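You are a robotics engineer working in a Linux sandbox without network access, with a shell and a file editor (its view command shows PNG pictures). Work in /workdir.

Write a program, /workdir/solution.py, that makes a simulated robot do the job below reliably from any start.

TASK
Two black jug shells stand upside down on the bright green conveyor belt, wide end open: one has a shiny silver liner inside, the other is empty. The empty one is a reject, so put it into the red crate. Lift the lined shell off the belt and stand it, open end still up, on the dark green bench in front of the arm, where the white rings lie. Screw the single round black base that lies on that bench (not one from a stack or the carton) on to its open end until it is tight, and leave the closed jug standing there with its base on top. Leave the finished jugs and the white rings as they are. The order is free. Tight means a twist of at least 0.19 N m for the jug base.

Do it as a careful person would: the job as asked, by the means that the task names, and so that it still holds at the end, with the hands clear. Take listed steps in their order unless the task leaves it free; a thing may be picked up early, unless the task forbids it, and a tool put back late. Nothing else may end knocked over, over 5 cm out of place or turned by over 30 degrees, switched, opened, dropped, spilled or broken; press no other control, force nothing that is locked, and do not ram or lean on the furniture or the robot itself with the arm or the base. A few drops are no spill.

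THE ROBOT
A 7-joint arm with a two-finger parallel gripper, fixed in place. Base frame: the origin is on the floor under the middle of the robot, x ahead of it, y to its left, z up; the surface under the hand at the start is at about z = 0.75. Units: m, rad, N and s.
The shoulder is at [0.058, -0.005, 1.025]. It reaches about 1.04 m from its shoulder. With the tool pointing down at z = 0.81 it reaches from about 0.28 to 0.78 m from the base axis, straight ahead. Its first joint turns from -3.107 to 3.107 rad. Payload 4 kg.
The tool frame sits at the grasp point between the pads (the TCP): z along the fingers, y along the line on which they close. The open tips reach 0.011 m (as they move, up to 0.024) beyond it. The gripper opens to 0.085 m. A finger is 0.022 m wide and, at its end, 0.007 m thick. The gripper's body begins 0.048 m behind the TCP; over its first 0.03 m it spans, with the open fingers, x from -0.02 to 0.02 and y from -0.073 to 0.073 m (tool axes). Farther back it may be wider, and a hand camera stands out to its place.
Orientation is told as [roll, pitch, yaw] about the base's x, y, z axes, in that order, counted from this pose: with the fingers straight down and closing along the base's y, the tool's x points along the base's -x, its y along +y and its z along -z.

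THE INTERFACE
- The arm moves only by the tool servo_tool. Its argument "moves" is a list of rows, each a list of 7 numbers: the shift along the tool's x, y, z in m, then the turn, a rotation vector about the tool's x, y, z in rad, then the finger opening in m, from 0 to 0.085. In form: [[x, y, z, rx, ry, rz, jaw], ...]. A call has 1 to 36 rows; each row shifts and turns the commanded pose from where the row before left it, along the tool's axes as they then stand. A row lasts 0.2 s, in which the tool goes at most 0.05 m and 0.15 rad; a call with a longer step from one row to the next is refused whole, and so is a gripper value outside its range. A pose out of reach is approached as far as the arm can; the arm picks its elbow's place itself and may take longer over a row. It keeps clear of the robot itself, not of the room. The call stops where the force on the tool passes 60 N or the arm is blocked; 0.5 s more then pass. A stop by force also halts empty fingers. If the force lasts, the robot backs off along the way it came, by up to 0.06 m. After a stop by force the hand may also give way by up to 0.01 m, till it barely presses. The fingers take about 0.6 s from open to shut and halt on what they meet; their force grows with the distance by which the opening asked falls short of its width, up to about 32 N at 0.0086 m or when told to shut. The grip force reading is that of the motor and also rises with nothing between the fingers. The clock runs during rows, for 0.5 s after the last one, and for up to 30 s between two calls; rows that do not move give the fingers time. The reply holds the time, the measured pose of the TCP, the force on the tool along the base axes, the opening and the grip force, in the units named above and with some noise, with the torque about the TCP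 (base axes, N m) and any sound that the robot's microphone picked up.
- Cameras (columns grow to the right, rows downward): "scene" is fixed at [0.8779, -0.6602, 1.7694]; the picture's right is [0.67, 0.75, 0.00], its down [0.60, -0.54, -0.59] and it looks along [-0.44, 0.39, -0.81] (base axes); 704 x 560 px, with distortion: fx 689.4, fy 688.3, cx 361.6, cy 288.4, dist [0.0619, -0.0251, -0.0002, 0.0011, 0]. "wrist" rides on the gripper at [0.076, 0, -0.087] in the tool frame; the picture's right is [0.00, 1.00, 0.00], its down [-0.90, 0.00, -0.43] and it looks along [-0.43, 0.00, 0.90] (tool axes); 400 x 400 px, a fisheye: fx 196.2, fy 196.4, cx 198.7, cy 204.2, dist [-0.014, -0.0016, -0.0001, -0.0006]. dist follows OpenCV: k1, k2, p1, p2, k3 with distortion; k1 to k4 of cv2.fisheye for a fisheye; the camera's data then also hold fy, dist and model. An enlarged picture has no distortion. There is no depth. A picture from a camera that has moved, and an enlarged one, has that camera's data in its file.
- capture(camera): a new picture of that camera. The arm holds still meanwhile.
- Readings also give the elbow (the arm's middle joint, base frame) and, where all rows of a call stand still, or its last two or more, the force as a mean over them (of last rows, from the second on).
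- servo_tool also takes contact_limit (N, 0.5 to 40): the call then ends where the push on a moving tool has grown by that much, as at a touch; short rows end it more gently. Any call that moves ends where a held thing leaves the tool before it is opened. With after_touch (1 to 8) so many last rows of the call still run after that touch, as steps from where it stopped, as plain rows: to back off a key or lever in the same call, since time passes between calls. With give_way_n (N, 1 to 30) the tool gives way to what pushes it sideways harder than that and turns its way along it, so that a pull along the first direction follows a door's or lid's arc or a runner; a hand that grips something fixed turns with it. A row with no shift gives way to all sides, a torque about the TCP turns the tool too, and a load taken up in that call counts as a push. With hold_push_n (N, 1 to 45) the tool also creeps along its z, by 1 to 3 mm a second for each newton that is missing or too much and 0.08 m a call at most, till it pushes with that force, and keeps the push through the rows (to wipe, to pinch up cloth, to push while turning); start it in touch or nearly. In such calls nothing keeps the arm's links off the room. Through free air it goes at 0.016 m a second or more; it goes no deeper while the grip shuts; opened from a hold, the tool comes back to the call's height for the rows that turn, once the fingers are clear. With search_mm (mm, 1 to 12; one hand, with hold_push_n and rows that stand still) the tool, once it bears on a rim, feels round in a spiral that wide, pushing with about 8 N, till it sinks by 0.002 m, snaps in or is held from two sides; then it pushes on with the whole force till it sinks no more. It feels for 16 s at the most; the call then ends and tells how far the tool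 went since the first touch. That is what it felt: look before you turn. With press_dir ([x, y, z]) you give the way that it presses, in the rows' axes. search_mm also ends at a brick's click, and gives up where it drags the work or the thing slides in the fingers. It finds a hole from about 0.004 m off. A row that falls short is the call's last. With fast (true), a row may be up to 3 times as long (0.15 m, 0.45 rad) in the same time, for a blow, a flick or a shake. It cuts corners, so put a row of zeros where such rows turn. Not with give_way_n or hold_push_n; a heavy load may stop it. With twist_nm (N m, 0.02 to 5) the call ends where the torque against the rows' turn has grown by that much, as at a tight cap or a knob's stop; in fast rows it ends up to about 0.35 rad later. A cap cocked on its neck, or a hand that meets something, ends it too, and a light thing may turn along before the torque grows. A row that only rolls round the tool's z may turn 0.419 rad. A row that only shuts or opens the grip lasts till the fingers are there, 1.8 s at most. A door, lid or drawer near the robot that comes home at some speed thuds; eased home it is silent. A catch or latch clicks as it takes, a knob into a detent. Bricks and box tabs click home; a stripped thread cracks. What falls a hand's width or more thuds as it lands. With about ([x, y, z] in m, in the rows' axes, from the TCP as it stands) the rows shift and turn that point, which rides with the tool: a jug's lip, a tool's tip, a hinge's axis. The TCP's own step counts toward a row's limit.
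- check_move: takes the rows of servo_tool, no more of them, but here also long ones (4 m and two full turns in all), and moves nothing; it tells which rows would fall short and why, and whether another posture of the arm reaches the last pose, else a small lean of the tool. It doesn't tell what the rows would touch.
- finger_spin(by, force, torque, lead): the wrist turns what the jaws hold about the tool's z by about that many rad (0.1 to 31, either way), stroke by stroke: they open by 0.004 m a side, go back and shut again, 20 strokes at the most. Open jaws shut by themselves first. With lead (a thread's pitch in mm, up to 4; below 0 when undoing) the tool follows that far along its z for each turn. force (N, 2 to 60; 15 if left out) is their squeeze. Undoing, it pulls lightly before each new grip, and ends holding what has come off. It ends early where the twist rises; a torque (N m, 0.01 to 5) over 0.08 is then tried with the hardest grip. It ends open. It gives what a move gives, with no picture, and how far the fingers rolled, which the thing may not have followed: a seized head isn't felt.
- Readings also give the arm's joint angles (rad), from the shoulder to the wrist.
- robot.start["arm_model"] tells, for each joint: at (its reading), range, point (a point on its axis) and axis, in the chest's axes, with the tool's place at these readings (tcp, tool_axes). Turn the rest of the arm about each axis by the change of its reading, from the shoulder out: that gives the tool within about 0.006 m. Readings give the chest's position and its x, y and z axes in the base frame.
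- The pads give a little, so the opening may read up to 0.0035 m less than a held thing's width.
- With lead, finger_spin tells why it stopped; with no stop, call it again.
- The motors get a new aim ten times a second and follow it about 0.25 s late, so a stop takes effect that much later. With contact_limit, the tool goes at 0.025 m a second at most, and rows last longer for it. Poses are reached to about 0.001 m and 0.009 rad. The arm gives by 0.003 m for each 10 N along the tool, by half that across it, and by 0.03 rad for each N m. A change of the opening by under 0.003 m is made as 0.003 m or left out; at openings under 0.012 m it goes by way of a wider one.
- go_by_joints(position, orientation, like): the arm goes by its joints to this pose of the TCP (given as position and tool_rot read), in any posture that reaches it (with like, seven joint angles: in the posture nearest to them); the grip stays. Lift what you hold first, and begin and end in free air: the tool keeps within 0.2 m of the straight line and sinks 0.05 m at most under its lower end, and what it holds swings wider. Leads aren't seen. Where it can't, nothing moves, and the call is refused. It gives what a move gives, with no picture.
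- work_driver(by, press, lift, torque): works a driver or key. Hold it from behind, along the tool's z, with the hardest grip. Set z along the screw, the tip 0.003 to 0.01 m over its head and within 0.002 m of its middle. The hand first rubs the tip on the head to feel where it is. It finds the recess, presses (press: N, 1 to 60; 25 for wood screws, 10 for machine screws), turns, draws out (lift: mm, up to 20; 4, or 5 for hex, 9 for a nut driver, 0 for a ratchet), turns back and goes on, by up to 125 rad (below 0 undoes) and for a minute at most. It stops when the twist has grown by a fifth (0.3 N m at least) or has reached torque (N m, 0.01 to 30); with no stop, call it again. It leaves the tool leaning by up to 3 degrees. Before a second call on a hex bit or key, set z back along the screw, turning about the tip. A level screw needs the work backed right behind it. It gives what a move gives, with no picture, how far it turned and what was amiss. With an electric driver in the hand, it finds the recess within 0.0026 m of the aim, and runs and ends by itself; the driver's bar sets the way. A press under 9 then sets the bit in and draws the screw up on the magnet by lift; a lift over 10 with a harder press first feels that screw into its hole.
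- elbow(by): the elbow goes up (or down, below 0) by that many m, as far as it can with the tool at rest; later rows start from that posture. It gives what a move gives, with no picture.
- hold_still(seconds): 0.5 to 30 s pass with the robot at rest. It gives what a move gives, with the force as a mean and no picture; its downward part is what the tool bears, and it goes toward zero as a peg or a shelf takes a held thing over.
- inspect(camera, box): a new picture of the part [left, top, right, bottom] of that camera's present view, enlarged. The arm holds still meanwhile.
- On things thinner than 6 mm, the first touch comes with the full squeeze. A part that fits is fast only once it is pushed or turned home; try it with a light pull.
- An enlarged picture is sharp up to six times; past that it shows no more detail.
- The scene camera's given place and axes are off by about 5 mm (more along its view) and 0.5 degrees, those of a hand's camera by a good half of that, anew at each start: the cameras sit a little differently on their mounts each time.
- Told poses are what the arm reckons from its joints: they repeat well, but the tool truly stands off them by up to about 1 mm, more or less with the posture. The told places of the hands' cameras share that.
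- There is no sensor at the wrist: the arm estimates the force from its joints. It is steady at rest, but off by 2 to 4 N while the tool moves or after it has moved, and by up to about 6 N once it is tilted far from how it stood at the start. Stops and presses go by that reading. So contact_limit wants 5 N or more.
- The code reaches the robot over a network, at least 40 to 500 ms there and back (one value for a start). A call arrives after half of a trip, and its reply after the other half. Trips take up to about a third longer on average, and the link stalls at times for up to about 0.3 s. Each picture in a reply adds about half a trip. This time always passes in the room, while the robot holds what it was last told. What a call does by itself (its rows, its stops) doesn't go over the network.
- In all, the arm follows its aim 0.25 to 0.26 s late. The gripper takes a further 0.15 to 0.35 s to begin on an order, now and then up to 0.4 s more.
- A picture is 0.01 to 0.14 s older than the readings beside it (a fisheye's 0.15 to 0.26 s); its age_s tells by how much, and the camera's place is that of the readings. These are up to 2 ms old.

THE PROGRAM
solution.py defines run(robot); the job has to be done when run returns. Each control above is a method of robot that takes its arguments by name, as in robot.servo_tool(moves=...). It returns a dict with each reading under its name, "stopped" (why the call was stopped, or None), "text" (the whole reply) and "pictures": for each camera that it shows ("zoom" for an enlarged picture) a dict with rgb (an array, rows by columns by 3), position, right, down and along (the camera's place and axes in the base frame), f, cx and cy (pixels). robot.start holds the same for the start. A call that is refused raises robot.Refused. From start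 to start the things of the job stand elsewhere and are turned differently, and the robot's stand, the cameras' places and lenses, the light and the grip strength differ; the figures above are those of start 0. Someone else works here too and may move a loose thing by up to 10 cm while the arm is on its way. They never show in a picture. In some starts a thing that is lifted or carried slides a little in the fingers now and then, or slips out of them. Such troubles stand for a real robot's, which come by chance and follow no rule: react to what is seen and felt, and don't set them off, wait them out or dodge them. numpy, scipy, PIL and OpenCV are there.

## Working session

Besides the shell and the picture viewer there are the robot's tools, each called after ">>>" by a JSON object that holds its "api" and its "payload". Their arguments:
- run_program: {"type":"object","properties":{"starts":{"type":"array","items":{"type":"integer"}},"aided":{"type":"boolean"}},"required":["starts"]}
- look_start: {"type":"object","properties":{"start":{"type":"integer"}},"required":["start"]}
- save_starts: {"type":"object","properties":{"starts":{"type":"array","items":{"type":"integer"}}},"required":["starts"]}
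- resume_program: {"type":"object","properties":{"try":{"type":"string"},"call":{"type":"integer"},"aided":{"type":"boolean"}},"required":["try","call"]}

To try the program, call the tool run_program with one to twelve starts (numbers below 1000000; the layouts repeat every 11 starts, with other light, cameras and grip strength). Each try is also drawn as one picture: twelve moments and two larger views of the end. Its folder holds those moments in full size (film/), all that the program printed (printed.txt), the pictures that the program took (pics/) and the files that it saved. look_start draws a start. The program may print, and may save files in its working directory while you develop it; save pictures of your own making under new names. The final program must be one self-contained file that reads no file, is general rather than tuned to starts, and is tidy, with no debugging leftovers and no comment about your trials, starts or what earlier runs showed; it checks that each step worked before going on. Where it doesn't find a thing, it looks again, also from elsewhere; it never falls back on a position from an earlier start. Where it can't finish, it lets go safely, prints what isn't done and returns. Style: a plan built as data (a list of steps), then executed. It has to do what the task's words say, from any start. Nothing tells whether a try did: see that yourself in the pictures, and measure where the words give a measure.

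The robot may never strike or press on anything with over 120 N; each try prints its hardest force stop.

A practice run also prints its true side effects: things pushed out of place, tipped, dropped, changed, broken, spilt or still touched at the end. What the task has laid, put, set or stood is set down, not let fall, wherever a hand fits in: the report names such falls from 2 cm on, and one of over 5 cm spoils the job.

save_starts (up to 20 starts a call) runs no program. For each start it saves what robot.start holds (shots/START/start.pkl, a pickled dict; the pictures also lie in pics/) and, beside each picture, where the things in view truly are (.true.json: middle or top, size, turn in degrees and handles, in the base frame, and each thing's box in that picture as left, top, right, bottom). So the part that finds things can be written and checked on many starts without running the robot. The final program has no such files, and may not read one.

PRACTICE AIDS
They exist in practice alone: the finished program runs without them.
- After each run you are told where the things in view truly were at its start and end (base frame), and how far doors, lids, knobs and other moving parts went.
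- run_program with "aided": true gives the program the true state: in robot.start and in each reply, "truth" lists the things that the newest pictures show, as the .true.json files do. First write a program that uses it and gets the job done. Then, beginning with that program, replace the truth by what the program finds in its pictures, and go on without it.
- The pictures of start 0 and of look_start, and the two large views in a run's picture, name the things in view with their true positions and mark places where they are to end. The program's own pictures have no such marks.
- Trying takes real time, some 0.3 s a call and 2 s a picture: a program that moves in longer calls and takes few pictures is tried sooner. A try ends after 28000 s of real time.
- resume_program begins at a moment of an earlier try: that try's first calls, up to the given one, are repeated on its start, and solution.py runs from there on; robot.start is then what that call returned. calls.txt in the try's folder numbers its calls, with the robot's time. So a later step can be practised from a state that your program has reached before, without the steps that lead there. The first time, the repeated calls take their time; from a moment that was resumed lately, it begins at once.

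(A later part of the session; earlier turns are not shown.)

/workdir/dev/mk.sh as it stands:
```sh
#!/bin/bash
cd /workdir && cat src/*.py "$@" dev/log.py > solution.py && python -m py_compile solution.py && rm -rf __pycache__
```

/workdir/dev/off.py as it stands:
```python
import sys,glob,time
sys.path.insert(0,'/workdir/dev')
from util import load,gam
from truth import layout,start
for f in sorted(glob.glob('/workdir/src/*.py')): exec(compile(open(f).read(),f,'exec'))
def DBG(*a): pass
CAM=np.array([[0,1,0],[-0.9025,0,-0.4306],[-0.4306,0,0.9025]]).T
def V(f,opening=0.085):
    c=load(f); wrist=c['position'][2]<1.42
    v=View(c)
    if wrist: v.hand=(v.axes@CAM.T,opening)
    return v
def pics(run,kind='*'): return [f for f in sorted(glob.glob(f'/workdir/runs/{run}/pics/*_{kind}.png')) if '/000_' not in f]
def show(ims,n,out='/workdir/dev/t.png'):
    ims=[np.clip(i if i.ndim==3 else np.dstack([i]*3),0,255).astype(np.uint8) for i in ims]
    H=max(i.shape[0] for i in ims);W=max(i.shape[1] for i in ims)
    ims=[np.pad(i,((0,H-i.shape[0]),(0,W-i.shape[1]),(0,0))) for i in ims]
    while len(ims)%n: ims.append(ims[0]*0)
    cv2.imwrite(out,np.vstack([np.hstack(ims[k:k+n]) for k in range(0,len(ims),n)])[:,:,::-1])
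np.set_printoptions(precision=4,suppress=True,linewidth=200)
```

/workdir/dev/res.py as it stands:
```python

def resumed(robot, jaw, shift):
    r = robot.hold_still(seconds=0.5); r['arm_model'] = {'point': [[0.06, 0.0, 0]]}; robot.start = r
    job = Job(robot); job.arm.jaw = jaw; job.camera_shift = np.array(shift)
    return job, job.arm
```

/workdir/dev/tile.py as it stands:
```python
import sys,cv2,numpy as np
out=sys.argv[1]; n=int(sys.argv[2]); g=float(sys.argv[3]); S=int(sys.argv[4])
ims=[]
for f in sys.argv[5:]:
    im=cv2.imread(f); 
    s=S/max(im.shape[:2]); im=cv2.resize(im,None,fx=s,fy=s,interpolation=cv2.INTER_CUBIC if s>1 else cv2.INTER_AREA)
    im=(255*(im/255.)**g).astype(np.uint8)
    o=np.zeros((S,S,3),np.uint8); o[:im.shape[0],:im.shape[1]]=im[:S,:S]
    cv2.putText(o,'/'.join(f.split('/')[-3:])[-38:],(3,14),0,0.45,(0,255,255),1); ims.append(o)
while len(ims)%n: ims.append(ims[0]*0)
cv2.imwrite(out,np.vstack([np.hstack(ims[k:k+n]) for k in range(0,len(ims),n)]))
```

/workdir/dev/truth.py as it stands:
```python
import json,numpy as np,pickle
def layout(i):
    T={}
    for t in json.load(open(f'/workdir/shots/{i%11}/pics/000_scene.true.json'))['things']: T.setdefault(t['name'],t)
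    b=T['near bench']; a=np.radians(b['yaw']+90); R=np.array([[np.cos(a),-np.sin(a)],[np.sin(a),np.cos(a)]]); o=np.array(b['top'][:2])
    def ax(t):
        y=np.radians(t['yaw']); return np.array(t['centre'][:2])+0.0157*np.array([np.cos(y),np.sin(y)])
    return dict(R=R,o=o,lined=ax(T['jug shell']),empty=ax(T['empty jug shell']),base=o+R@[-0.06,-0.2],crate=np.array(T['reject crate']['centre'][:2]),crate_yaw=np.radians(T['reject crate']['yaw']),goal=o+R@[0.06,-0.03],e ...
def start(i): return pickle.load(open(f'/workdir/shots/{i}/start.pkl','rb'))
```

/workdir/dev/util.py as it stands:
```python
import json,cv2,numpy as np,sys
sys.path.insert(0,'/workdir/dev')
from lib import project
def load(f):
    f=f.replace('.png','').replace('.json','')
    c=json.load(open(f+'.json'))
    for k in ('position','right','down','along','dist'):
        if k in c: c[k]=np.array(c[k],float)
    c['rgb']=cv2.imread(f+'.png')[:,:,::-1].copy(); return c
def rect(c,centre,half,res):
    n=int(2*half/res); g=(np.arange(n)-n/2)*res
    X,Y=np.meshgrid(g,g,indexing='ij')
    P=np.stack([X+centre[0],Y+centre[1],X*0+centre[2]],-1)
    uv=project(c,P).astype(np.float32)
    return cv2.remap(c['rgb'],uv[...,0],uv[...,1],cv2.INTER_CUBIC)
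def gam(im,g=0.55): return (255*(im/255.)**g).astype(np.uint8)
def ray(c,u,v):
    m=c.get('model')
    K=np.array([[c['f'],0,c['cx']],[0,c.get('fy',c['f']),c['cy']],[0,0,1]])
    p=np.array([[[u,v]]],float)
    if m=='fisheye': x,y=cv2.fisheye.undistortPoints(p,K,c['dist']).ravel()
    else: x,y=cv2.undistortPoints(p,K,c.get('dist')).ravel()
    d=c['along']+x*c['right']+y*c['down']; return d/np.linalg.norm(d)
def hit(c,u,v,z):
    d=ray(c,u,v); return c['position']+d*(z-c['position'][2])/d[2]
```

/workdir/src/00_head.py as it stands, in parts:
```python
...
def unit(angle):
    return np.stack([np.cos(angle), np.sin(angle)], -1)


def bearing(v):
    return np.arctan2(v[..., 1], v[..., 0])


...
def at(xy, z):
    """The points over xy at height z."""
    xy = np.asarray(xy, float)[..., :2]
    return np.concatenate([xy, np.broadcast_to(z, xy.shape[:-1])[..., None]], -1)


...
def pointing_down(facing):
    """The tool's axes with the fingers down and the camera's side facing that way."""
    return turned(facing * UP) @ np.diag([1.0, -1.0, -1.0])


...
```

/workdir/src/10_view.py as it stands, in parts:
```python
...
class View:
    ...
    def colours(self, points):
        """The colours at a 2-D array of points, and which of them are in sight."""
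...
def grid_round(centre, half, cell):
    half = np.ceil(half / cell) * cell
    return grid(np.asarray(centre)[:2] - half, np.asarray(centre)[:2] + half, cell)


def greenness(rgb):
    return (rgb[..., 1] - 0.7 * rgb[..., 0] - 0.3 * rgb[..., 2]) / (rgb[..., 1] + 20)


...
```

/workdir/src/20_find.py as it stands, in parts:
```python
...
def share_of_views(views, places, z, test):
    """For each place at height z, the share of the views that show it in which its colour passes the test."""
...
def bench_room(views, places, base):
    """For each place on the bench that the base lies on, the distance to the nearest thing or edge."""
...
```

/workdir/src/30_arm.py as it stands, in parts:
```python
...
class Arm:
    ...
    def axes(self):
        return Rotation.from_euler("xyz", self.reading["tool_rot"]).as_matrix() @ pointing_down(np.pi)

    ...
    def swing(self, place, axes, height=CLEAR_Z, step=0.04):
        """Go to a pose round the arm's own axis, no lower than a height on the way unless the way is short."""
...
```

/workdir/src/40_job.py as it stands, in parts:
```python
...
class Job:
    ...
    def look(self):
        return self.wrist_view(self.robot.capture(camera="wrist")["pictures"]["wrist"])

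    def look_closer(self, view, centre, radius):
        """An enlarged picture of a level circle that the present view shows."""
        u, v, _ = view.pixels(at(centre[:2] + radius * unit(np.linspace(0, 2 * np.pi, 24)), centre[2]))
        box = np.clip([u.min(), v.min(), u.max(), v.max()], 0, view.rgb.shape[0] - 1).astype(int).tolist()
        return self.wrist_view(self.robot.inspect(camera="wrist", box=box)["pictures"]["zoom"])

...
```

```bash
cd /workdir && cat > dev/t4.py <<'E'
exec(open('/workdir/dev/off.py').read())
ims=[]
for run,i in (('018_start8',8),('018_start9',9),('016_start4',4)):
    L=layout(i); W=[V(f) for f in pics(run,'wrist')]
    v=[w for w in W[4:] if w.eye[2]>1.2][0]
    P=grid_round(L['base'],0.45,0.003)
    ims.append(cv2.resize(v.rgb,(301,301)))
    room=bench_room([v],P,L['base']); sh=share_of_views([v],P,0.75,is_green)
    ims.append(np.dstack([room*1700,sh*200,(room>0)*255.]))
    rgb=v.colours(at(P,0.75))[0]
    ims.append(rgb); ims.append(128+greenness(rgb)*600)
show(ims,4)
E
python dev/t4.py
```

```text
(no output)
```

View /workdir/dev/t.png

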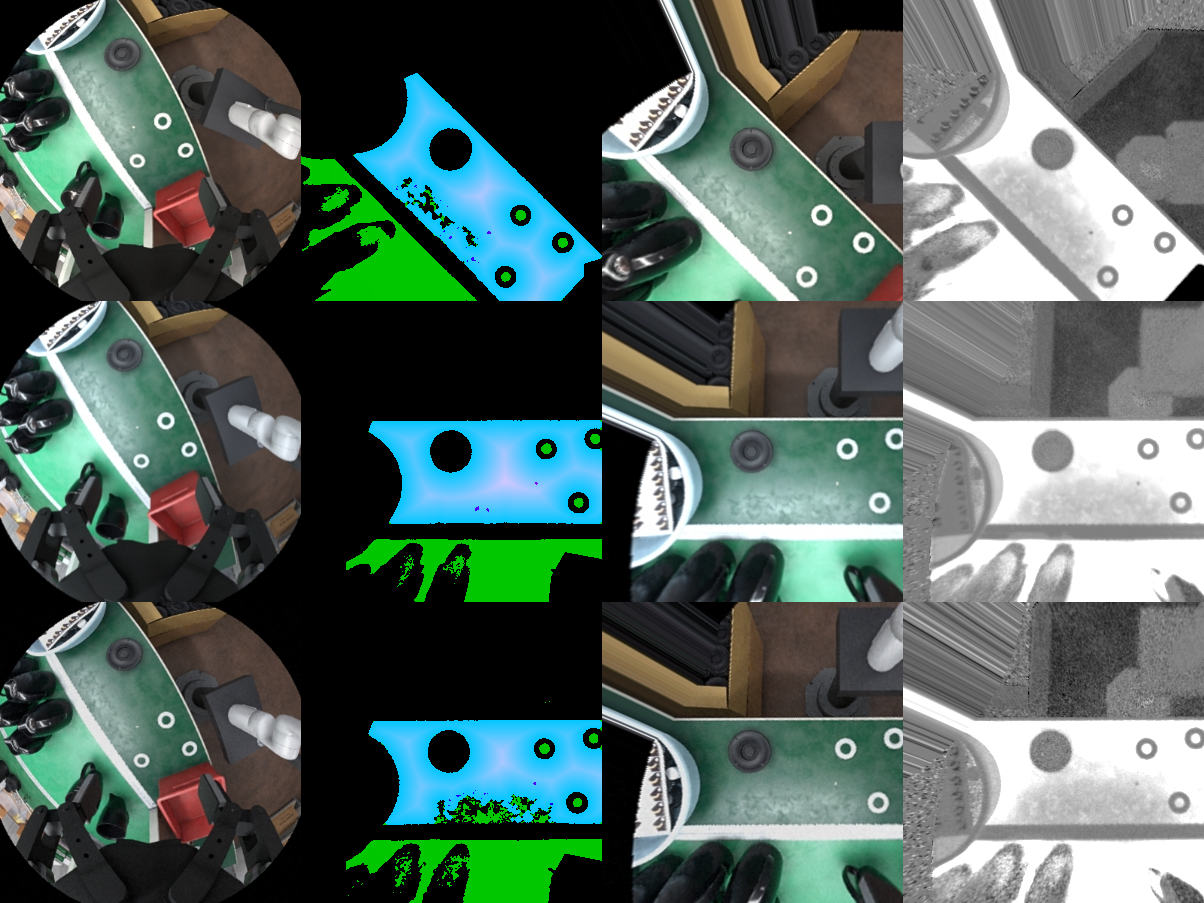

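```bash
cd /workdir && cat > dev/x.py <<'E'
def run(robot):
    job, arm = resumed(robot, 0.085, [0.0033,0.0031,-0.0043])
    rim=np.array([0.2054,-0.3673,0.94]); f=bearing(arm.axes[:,0])
    for d,z,df in ((0.135,0.07,0),(0.076,0.07,0),(0,0.07,0),(0,0.07,-1.57),(0,0.07,-3.14)):
        arm.swing(rim+at(-d*unit(f+df),z),pointing_down(f+df),0); v=job.look(); job.look_closer(v,rim,0.085)
    print([t for t in arm.reading['truth'] if t['name']=='jug base'])
E
dev/mk.sh dev/res.py dev/x.py
```

```text
(no output)
```

>>> {"api": "resume_program", "payload": {"try": "018_start6", "call": 57, "aided": true}}

```text
start 6: the program ran to its end; ended at 146 s after 16 calls; force stops 0; side effects: none; picture: runs/019_start6/film.png
truly, at the start (base frame, m): empty jug shell middle [0.68, -0.346, 0.848], turned -135.0 degrees; reject crate middle [0.565, -0.008, 0.82], turned 60.0 degrees; jug shell middle [0.534, -0.484, 0.848], turned 15.0 degrees; near bench top [0.218, -0.359, 0.75], turned -135.0 degrees; silicone seal ring middle [0.313, -0.126, 0.752], turned -115.0 degrees
truly, at the end (base frame, m): empty jug shell middle [0.68, -0.346, 0.848], turned -135.0 degrees; reject crate middle [0.565, -0.008, 0.82], turned 60.0 degrees; jug shell middle [0.19, -0.363, 0.845], turned -10.0 degrees; jug base middle [0.211, -0.373, 0.944], turned 30.0 degrees; pressure screw middle [0.211, -0.373, 0.943], turned to 0.2 degrees (shut 0.0, open 900.0); jug shell's liner middle [0.206, -0.366, 0.852], turned -170.0 degrees; silicone seal ring middle [0.23, -0.252, 0.752], turned -135.0 degrees; silicone seal ring middle [0.293, -0.672, 0.925], turned 23.0 degrees; silicone seal ring middle [0.414, -0.297, 0.752], turned -95.0 degrees; vacuum jug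 middle [0.289, -0.656, 0.855], turned -76.0 degrees; vacuum jug's liner middle [0.293, -0.672, 0.847], turned 23.0 degrees; silicone seal ring middle [0.313, -0.126, 0.752], turned -115.0 degrees; jug base middle [0.293, -0.672, 0.761], turned -76.0 degrees; silicone seal ring middle [0.188, -0.774, 0.925], turned 60.0 degrees; vacuum jug middle [0.193, -0.759, 0.855], turned -108.0 degrees; vacuum jug's liner middle [0.188, -0.774, 0.847], turned 60.0 degrees
truly, parts that move: pressure screw turns from 0 (shut) to 900 (open) degrees: 0 at the start, 0 to 0.2 on the way, 0.2 at the end
[{'name': 'jug base', 'centre': [0.211, -0.373, 0.944], 'size': [0.129, 0.123, 0.017], 'yaw': 30.0, 'tilt': 18, 'foot_top_z': [0.916, 0.971]}, {'name': 'jug base', 'centre': [0.293, -0.672, 0.761], 'size': [0.129, 0.123, 0.017], 'yaw': -76.0, 'tilt': 180, 'foot_top_z': [0.753, 0.77]}]
```

```bash
cd /workdir && python dev/tile.py dev/t.png 4 0.6 380 $(ls runs/019_start6/pics/*zoom.png | tail -5) $(for r in 0 5 10; do ls runs/018_start$r/pics/*wrist.png | tail -3 | head -1; done)
```

```text
(no output)
```

View /workdir/dev/t.png

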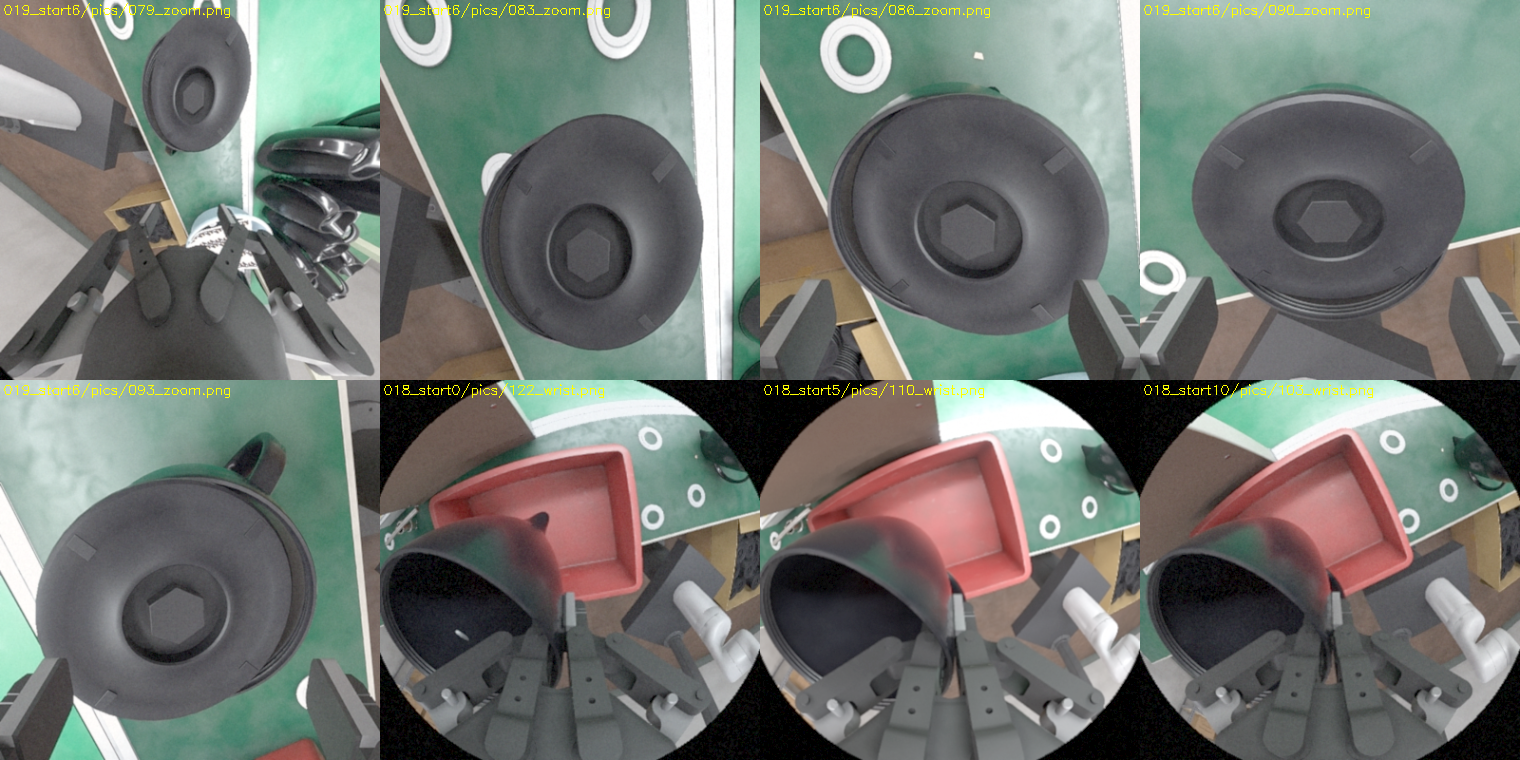

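```bash
cd /workdir && ls && wc -l src/*.py && cat src/00_head.py src/10_view.py src/20_find.py
```

```text
dev
pics
runs
shots
solution.py
src
start0
   71 src/00_head.py
  130 src/10_view.py
  147 src/20_find.py
  133 src/30_arm.py
  437 src/40_job.py
  918 total
"""Close the lined jug shell with its base on the bench, and crate the empty shell."""
from collections import namedtuple

import cv2
import numpy as np
from scipy import ndimage, optimize
from scipy.spatial.transform import Rotation

# Sizes of the parts, in m. Heights count from the surface that a part stands on.
BENCH_Z = 0.75
BELT_Z = 0.753
SHELL_HEIGHT = 0.19
RIM_RADIUS = 0.0613
BASE_RADIUS = 0.0635
FLANGE_HEIGHT = 0.011
HEXAGON_HEIGHT = 0.016
HEXAGON_WIDTH = 0.027
CAMERA_OUT = 0.076
CAMERA_BACK = 0.087
CRATE_HALF = np.array([0.18, 0.13])
CRATE_HEIGHT = 0.14
PROFILE = np.array([[0.036, 0.0], [0.039, 0.02], [0.046, 0.04], [0.052, 0.06], [0.057, 0.08], [0.061, 0.1],
                    [0.063, 0.12], [0.0645, 0.145], [0.064, 0.17], [0.0625, 0.19]])
HANDLE = np.array([[0.066, 0.014], [0.078, 0.022], [0.087, 0.035], [0.091, 0.048], [0.091, 0.062], [0.089, 0.078],
                   [0.085, 0.094], [0.078, 0.11]])
SHOULDER_Z = 1.025
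FULL_STRETCH = 0.715
HAND_LENGTH = 0.298
CLEAR_Z = 1.02
UP = np.array([0.0, 0.0, 1.0])


class Trouble(Exception):
    """A step did not work out."""


def wrap(angle, period=2 * np.pi):
    return (angle + period / 2) % period - period / 2


def unit(angle):
    return np.stack([np.cos(angle), np.sin(angle)], -1)


def bearing(v):
    return np.arctan2(v[..., 1], v[..., 0])


def norm(v):
    return np.linalg.norm(v, axis=-1)


def at(xy, z):
    """The points over xy at height z."""
    xy = np.asarray(xy, float)[..., :2]
    return np.concatenate([xy, np.broadcast_to(z, xy.shape[:-1])[..., None]], -1)


def turned(vector):
    return Rotation.from_rotvec(vector).as_matrix()


def pointing_down(facing):
    """The tool's axes with the fingers down and the camera's side facing that way."""
    return turned(facing * UP) @ np.diag([1.0, -1.0, -1.0])


def tip_length(opening):
    """How far the fingertips reach beyond the tool's point."""
    return np.interp(opening, [0.0, 0.03, 0.06, 0.085], [0.024, 0.0235, 0.019, 0.011])


# ---------------------------------------------------------------- pictures

class View:
    """A picture with its camera, read at points of the room."""

    def __init__(self, picture, hand=None, shift=0.0):
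        self.camera = picture
        self.rgb = np.asarray(picture["rgb"], np.float32)
        self.eye = np.asarray(picture["position"], float) + shift
        self.axes = np.array([picture["right"], picture["down"], picture["along"]], float).T
        self.hand = hand

    def pixels(self, points):
        """Where the points show in the picture, and whether the lens takes them in."""
        camera = self.camera
        x, y, z = np.moveaxis((points - self.eye) @ self.axes, -1, 0)
        out = np.hypot(x, y) + 1e-9
        angle, k = np.arctan2(out, z), camera.get("dist")
        if camera.get("model") == "fisheye":
            scale = angle * np.polyval([*k[3::-1], 1], angle ** 2) / out
            x, y = x * scale, y * scale
        else:
            scale = np.tan(np.minimum(angle, 1.1)) / out
            x, y = x * scale, y * scale
            if k is not None:
                r2 = np.minimum(x * x + y * y, 1.0)
                bend = 1 + k[0] * r2 + k[1] * r2 ** 2 + k[4] * r2 ** 3
                x, y = (x * bend + 2 * k[2] * x * y + k[3] * (r2 + 2 * x * x),
                        y * bend + 2 * k[3] * x * y + k[2] * (r2 + 2 * y * y))
        u = camera["f"] * x + camera["cx"]
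        v = (camera.get("fy") or camera["f"]) * y + camera["cy"]
        return u, v, angle < 1.08

    def behind_hand(self, points):
        """Whether the gripper stands between the wrist camera and the points."""
        if self.hand is None:
            return np.zeros(points.shape[:-1], bool)
        axes, opening = self.hand
        x, y, z = np.moveaxis((points - self.eye) @ axes, -1, 0)
        way = (CAMERA_OUT - 0.012) / np.maximum(-x, 1e-6)
        side, back = np.abs(y * way) - opening / 2, CAMERA_BACK + tip_length(opening) + 0.009 - z * way
        return (back > 0.05) | (back > 0) & (side > -0.005 - 0.55 * back) & (side < 0.012 + 0.9 * back)

    def colours(self, points):
        """The colours at a 2-D array of points, and which of them are in sight."""
        u, v, taken = self.pixels(points)
        rows, columns = self.rgb.shape[:2]
        seen = taken & (u > 1) & (v > 1) & (u < columns - 2) & (v < rows - 2) & ~self.behind_hand(points)
        rgb = cv2.remap(self.rgb, u.astype(np.float32), v.astype(np.float32), cv2.INTER_CUBIC,
                        borderMode=cv2.BORDER_REPLICATE)
        return np.clip(rgb, 0, 255), seen

    def grain(self, points):
        """The size of a pixel on a level surface at the points."""
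        ray = points - self.eye
        return norm(ray) ** 2 / np.maximum(-ray[..., 2], 1e-3) / self.camera["f"]


def grid(low, high, cell):
    """Points of the floor plan, x along the first axis."""
    return np.stack(np.meshgrid(*(np.arange(a, b + cell / 2, cell) for a, b in zip(low, high)), indexing="ij"), -1)


def grid_round(centre, half, cell):
    half = np.ceil(half / cell) * cell
    return grid(np.asarray(centre)[:2] - half, np.asarray(centre)[:2] + half, cell)


def greenness(rgb):
    return (rgb[..., 1] - 0.7 * rgb[..., 0] - 0.3 * rgb[..., 2]) / (rgb[..., 1] + 20)


def is_green(rgb):
    return (greenness(rgb) > 0.1) & (rgb[..., 1] > rgb[..., 2])


def is_red(rgb):
    r, g, b = np.moveaxis(rgb, -1, 0)
    return (r > 1.35 * g + 18) & (g - b < 0.25 * (r - g))


def is_black(rgb, limit=110):
    return (rgb.max(-1) < limit) & (np.ptp(rgb, axis=-1) < 8 + 0.2 * rgb.max(-1))


def shade(rgb):
    return np.log(rgb.mean(-1) + 12)


def slide(image, kernel):
    """The mean of the image under the kernel, at each place."""
    kernel = (kernel / np.abs(kernel).sum()).astype(np.float32)
    return cv2.filter2D(image.astype(np.float32), -1, kernel, borderType=cv2.BORDER_CONSTANT)


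def edge_field(rgb, seen, blur, soft):
    """Edges as complex numbers: twice their direction, and a strength that levels off at 1."""
    field, power = 0, 0
    for layer in np.moveaxis(np.log(rgb + 12), -1, 0):
        slope = (ndimage.gaussian_filter(layer, blur, order=(1, 0))
                 + 1j * ndimage.gaussian_filter(layer, blur, order=(0, 1)))
        field, power = field + slope ** 2 / 3, power + np.abs(slope) ** 2 / 3
    return seen * field / (power + soft ** 2)


def circle_support(rgb, seen, radius, cell):
    """For each place as a centre: how much of the circle runs along edges, and how much is in sight."""
    offsets = grid_round((0, 0), radius + 3 * cell, cell)
    band = np.exp(-0.5 * ((norm(offsets) - radius) / (0.8 * cell)) ** 2)
    field, twice = edge_field(rgb, seen, 0.8, 0.025), 2 * bearing(offsets)
    support = slide(field.real, band * np.cos(twice)) + slide(field.imag, band * np.sin(twice))
    return support * 2 / np.pi, slide(seen, band)


def ring_share(mask, seen, inner, outer, cell):
    distance = norm(grid_round((0, 0), outer, cell))
    ring = 1.0 * ((distance >= inner) & (distance <= outer))
    return slide(mask & seen, ring) / (slide(seen, ring) + 1e-3)


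def peaks(score, places, least, apart):
    """The best places, each with its score, best first."""
    found, score = [], score.copy()
    while score.max() > least:
        best = np.unravel_index(score.argmax(), score.shape)
        found.append((places[best], float(score[best])))
        score[norm(places - places[best]) < apart] = -np.inf
    return found


# ---------------------------------------------------------------- finding things

def find_circles(views, places, z, radius, likeness, least):
    """Level circles at height z on which the views agree, best first."""
    cell = places[1, 0, 0] - places[0, 0, 0]
    total, weights = 0, 0
    for view in views:
        rgb, seen = view.colours(at(places, z))
        support, in_sight = circle_support(rgb, seen, radius, cell)
        score = support / np.maximum(in_sight, 0.7) * likeness(rgb, seen, cell)
        slack = 0.006 if view.hand else 0.02
        if len(views) > 1:
            score = 0.9 * ndimage.maximum_filter(score, 2 * round(slack / cell) + 1) + 0.1 * score
        weight = np.clip(2 * in_sight - 1, 0, 1) ** 2 / np.maximum(view.grain(at(places, z)) / 0.003, 1) ** 3
        total, weights = total + weight * score, weights + weight
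    return peaks(total / (weights + 0.02), places, least, 1.5 * radius)


def find_rims(views, places, z, least=0.4):
    def likeness(rgb, seen, cell):
        return ring_share(is_black(rgb), seen, 0.042, 0.056, cell)
    return find_circles(views, places, z, RIM_RADIUS, likeness, least)


def find_bases(views, places, z, least=0.4):
    def likeness(rgb, seen, cell):
        around = ring_share(is_green(rgb), seen, BASE_RADIUS + 0.008, BASE_RADIUS + 0.02, cell)
        return ring_share(is_black(rgb, 150), seen, 0, BASE_RADIUS - 0.006, cell) * np.minimum(around / 0.6, 1)
    return find_circles(views, places, z, BASE_RADIUS, likeness, least)


def rising_edge(rgb):
    return ndimage.gaussian_filter(shade(rgb), (2.5, 1), order=(1, 0), mode=("nearest", "wrap")) / 0.006


def light_line(rgb):
    grey = np.log(rgb.min(-1) + 12)
    return -ndimage.gaussian_filter(grey, (5, 1), order=(2, 0), mode=("nearest", "wrap"), truncate=5) / 0.001


def fit_circle(view, centre, z, radius, feature):
    """A level circle of known radius near a guess: its centre in space, and the share of it that was seen."""
    angles = np.linspace(0, 2 * np.pi, 180, endpoint=False)
    rays, basis = np.arange(len(angles)), np.column_stack([unit(angles), np.ones(len(angles))])
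    offsets = np.arange(-0.016, 0.016, 0.0002)
    circle = np.array([*centre[:2], radius])
    for span in (0.005, 0.001):
        points = circle[:2] + (circle[2] + offsets)[:, None, None] * unit(angles)
        rgb, seen = view.colours(at(points, z))
        response = feature(rgb) * ndimage.minimum_filter(seen, (15, 1))
        ticks = np.arange(-span, span + 1e-6, 0.0005)
        shifts = np.stack(np.meshgrid(ticks, ticks, ticks), -1).reshape(-1, 3)
        index = np.round((shifts @ basis.T - offsets[0]) / 0.0002).astype(int)
        shift = shifts[np.log1p(np.maximum(response, 0))[index, rays].sum(1).argmax()]
        near = np.maximum(response, 0) * (np.abs(offsets[:, None] - basis @ shift) < 0.0012)
        found = near.max(0) > 1
        if found.sum() < 20:
            return at(centre, z), 0.0
        reach = (offsets @ near[:, found] ** 4) / (near[:, found] ** 4).sum(0)
        fit = optimize.least_squares(lambda s: (basis[found] @ s - reach) / 0.0003, shift, loss="cauchy")
        circle += fit.x
    middle = view.eye + (at(circle, z) - view.eye) * radius / circle[2]
    return middle, float(np.sum(np.abs(fit.fun) < 2) / len(angles))


def hexagon_turn(view, centre):
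    """The direction across the flats of the base's hexagon, whose top is at centre."""
    places = grid_round(centre, 0.02, 0.0003)
    rgb, seen = view.colours(at(places, centre[2]))
    field = edge_field(rgb, seen & (norm(places - centre[:2]) < 0.0175), 1.3, 0.03)
    sixfold = np.sum(np.abs(field) * np.exp(3j * np.angle(field)))
    return np.angle(sixfold) / 6, float(np.abs(sixfold) / (np.abs(field).sum() + 1e-6))


def liner_shine(views, centre):
    """How much of the place where a liner's top would be is bright, seen from the side."""
    places = grid_round(centre, 0.015, 0.002)
    shares = []
    for view in views:
        rgb, seen = view.colours(at(places, centre[2] - 0.015))
        ray = centre - view.eye
        if seen.mean() > 0.8 and 0.35 < norm(ray[:2]) / -ray[2] < 2:
            shares.append(np.mean(rgb.min(-1)[seen] > 100))
    return float(np.mean(shares)) if shares else None


def handle_direction(views, rim):
    """Which way the handle points from the axis of a standing shell."""
    angles = np.linspace(-np.pi, np.pi, 180, endpoint=False)
    foot = rim[2] - SHELL_HEIGHT
    points = at(rim[:2] + HANDLE[:, :1, None] * unit(angles), foot + HANDLE[:, 1:])
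    score = np.zeros(len(angles))
    for view in views:
        rgb, seen = view.colours(points)
        ray = points - view.eye
        for radius, height in PROFILE:
            crossing = view.eye + ray * ((foot + height - view.eye[2]) / ray[..., 2:])
            seen &= norm(crossing[..., :2] - rim[:2]) > radius + 0.006
        light = np.log(rgb[..., 1] + 12)
        beside = np.minimum(np.roll(light, 8, 1), np.roll(light, -8, 1))
        score += (seen * (np.clip(beside - light, 0, 0.6) - 0.2)).sum(0)
    return angles[ndimage.gaussian_filter1d(score, 1.5, mode="wrap").argmax()]


def find_crate(views, places):
    """The middle of the crate and the direction of its length, or None."""
    cell = places[1, 0, 0] - places[0, 0, 0]
    votes, counts = 0, 0
    for view in views:
        rgb, seen = view.colours(at(places, BENCH_Z + CRATE_HEIGHT))
        weight = (1.0 if view.hand else 0.3) * (seen & (np.ptp(rgb, axis=-1) > 6 + 0.15 * rgb.max(-1)))
        votes, counts = votes + weight * (2.0 * is_red(rgb) - 1), counts + weight
    red = votes / (counts + 0.05)
    offsets = grid_round((0, 0), norm(CRATE_HALF) + 0.04, cell)
    best = (0.3, None)
    for turn in np.radians(np.arange(0, 180, 3)):
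        outside = (np.abs(offsets @ unit(turn + np.array([0, np.pi / 2])).T) - CRATE_HALF).max(-1)
        score = slide(red, -np.tanh(outside / cell) * np.exp(-(outside / 0.025) ** 2) + 0.1 * (outside < 0))
        if score.max() > best[0]:
            best = (score.max(), (places[np.unravel_index(score.argmax(), score.shape)], turn))
    DBG("crate", best)
    return best[1]


def share_of_views(views, places, z, test):
    """For each place at height z, the share of the views that show it in which its colour passes the test."""
    passed, counts = 0, 0
    for view in views:
        rgb, seen = view.colours(at(places, z))
        weight = seen / view.grain(at(places, z))
        passed, counts = passed + weight * test(rgb), counts + weight
    return passed / (counts + 1)


def bench_room(views, places, base):
    """For each place on the bench that the base lies on, the distance to the nearest thing or edge."""
    patches, _ = ndimage.label(ndimage.binary_opening(share_of_views(views, places, BENCH_Z, is_green) > 0.4,
                                                      iterations=2))
    beside = patches[(np.abs(norm(places - base[:2]) - BASE_RADIUS - 0.02) < 0.01) & (patches > 0)]
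    if not beside.size:
        raise Trouble("the bench is not to be seen")
    rest, _ = ndimage.label(patches != np.bincount(beside).argmax())
    cell = places[1, 0, 0] - places[0, 0, 0]
    specks = np.bincount(rest.ravel()) * cell ** 2 < 0.02 ** 2
    return ndimage.distance_transform_edt((rest == 0) | specks[rest]) * cell
```

```bash
cd /workdir && cat src/30_arm.py
```

```text
# ---------------------------------------------------------------- the arm

class Arm:
    """Moves in base coordinates on top of servo_tool, and keeps the last readings."""

    def __init__(self, robot):
        self.robot = robot
        self.reading = robot.start
        self.jaw = WIDE_JAW
        self.hub = np.array(robot.start["arm_model"]["point"][0][:2])

    @property
    def place(self):
        return np.array(self.reading["position"])

    @property
    def axes(self):
        return Rotation.from_euler("xyz", self.reading["tool_rot"]).as_matrix() @ pointing_down(np.pi)

    @property
    def opening(self):
        return self.reading["opening"]

    @property
    def roll(self):
        last_joint = self.reading["joint angles"][6]
        return last_joint + wrap(self.attitude(self.place, self.axes)[0] - last_joint)

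    def heading(self, place):
        return bearing(np.asarray(place)[..., :2] - self.hub)

    def reach(self, place):
        return norm(np.asarray(place)[..., :2] - self.hub)

    def out(self, heading, reach, z):
        return at(self.hub + reach * unit(heading), z)

    def attitude(self, place, axes):
        """The tool's roll from the middle of the wrist's range and its two tilts, as the arm sees them at a place."""
        local = turned(-self.heading(place) * UP) @ axes
        tilt = np.cross(-UP, local[:, 2])
        tilt *= np.arctan2(norm(tilt), -local[2, 2]) / (norm(tilt) + 1e-12)
        return np.array([bearing(turned(-tilt) @ local[:, 0]), *tilt[:2]])

    def axes_for(self, place, roll, tilt_x=0.0, tilt_y=0.0):
        return turned(self.heading(place) * UP) @ turned([tilt_x, tilt_y, 0.0]) @ pointing_down(roll)

    def stretch(self, place, axes):
        """How far the wrist is from the shoulder at a pose."""
        return norm(place - HAND_LENGTH * axes[:, 2] - at(self.hub, SHOULDER_Z))

    def ceiling(self, place, axes):
        """How high the tool gets over a place, with these axes."""
        wrist = at(place, 0.0) - HAND_LENGTH * axes[:, 2]
        return SHOULDER_Z + np.sqrt(max(FULL_STRETCH ** 2 - self.reach(wrist) ** 2, 0)) - wrist[2]

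    def arc(self, place, attitude, end_place, end_attitude, step=0.04):
        """Poses on the way round the arm's own axis, within the wrist's range."""
        a = np.array([self.heading(place), self.reach(place), place[2], *attitude])
        b = np.array([self.heading(end_place), self.reach(end_place), end_place[2], *end_attitude])
        way = b - a
        count = max(norm([way[0] * max(a[1], b[1]), *way[1:3]]) / step, norm([way[0] + way[3], *way[4:]]) / 0.135)
        poses = []
        for values in np.linspace(a, b, int(count) + 2):
            poses.append((self.out(*values[:3]), self.axes_for(self.out(*values[:3]), *values[3:])))
        return poses

    def servo(self, rows, **options):
        """Run rows of shifts and turns; gives why they were stopped, if they were."""
        for first in range(0, len(rows), 36):
            moves = [[*map(float, row), float(self.jaw)] for row in rows[first:first + 36]]
            self.reading = self.robot.servo_tool(moves=moves, **options)
            if self.reading["stopped"]:
                break
        return self.reading["stopped"]

    def follow(self, poses, step, **options):
        """Go through the poses (place, axes) in straight lines; gives why it stopped, if it did."""
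        rows, place, axes = [], self.place, self.axes
        for next_place, next_axes in poses:
            shift, spin = next_place - place, Rotation.from_matrix(axes.T @ next_axes).as_rotvec()
            count = int(max(norm(shift) / step, norm(spin) / 0.145)) + 1
            rows += [[*(shift @ axes @ turned(spin * i / count) / count), *(spin / count)] for i in range(count)]
            place, axes = next_place, next_axes
        return self.servo(rows, **options)

    def travel(self, poses, step=0.04):
        """Follow poses through free air."""
        stopped = self.follow(poses, step)
        if stopped:
            raise Trouble(stopped.split(";")[0])

    def move(self, place, axes=None, step=0.04, within=0.003):
        """Go straight to a pose, and correct until it is reached."""
        axes = self.axes if axes is None else axes
        for _ in range(4):
            self.travel([(place, axes)], step)
            if norm(self.place - place) < within:
                return
        if norm(self.place - place) > 0.005:
            raise Trouble("the arm does not reach the place")

    def rise(self, z, step=0.04):
        z = min(z, self.ceiling(self.place, self.axes))
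        if self.place[2] < z - 0.003:
            self.move(at(self.place, z), step=step)

    def swing(self, place, axes, height=CLEAR_Z, step=0.04):
        """Go to a pose round the arm's own axis, no lower than a height on the way unless the way is short."""
        start, end = self.place, place
        if norm(end[:2] - start[:2]) > 0.03:
            start, end = at(start, max(start[2], height)), at(end, max(end[2], height))
        lowest = min(self.place[2], place[2])
        poses = self.arc(start, [self.roll, *self.attitude(start, self.axes)[1:]], end, self.attitude(end, axes), step)
        poses = [(at(p, min(p[2], max(self.ceiling(p, a), lowest))), a) for p, a in poses]
        self.travel(poses + [(place, axes)], step)
        if norm(self.place - place) > 0.008:
            raise Trouble("the arm does not reach the place")

    def feel(self, place, axes=None, step=0.002, limit=7.0):
        """Go slowly to a pose; gives whether something was touched on the way."""
        return bool(self.follow([(place, self.axes if axes is None else axes)], step, contact_limit=limit))

    def spin(self, angle, step, **options):
        """Turn about the tool's own axis, clockwise from above for a positive angle."""
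        count = int(abs(angle) / step) + 1
        return self.servo([[0, 0, 0, 0, 0, angle / count]] * count, **options)

    def set_jaw(self, opening):
        self.jaw = opening
        self.servo([np.zeros(6)] * 2)
```

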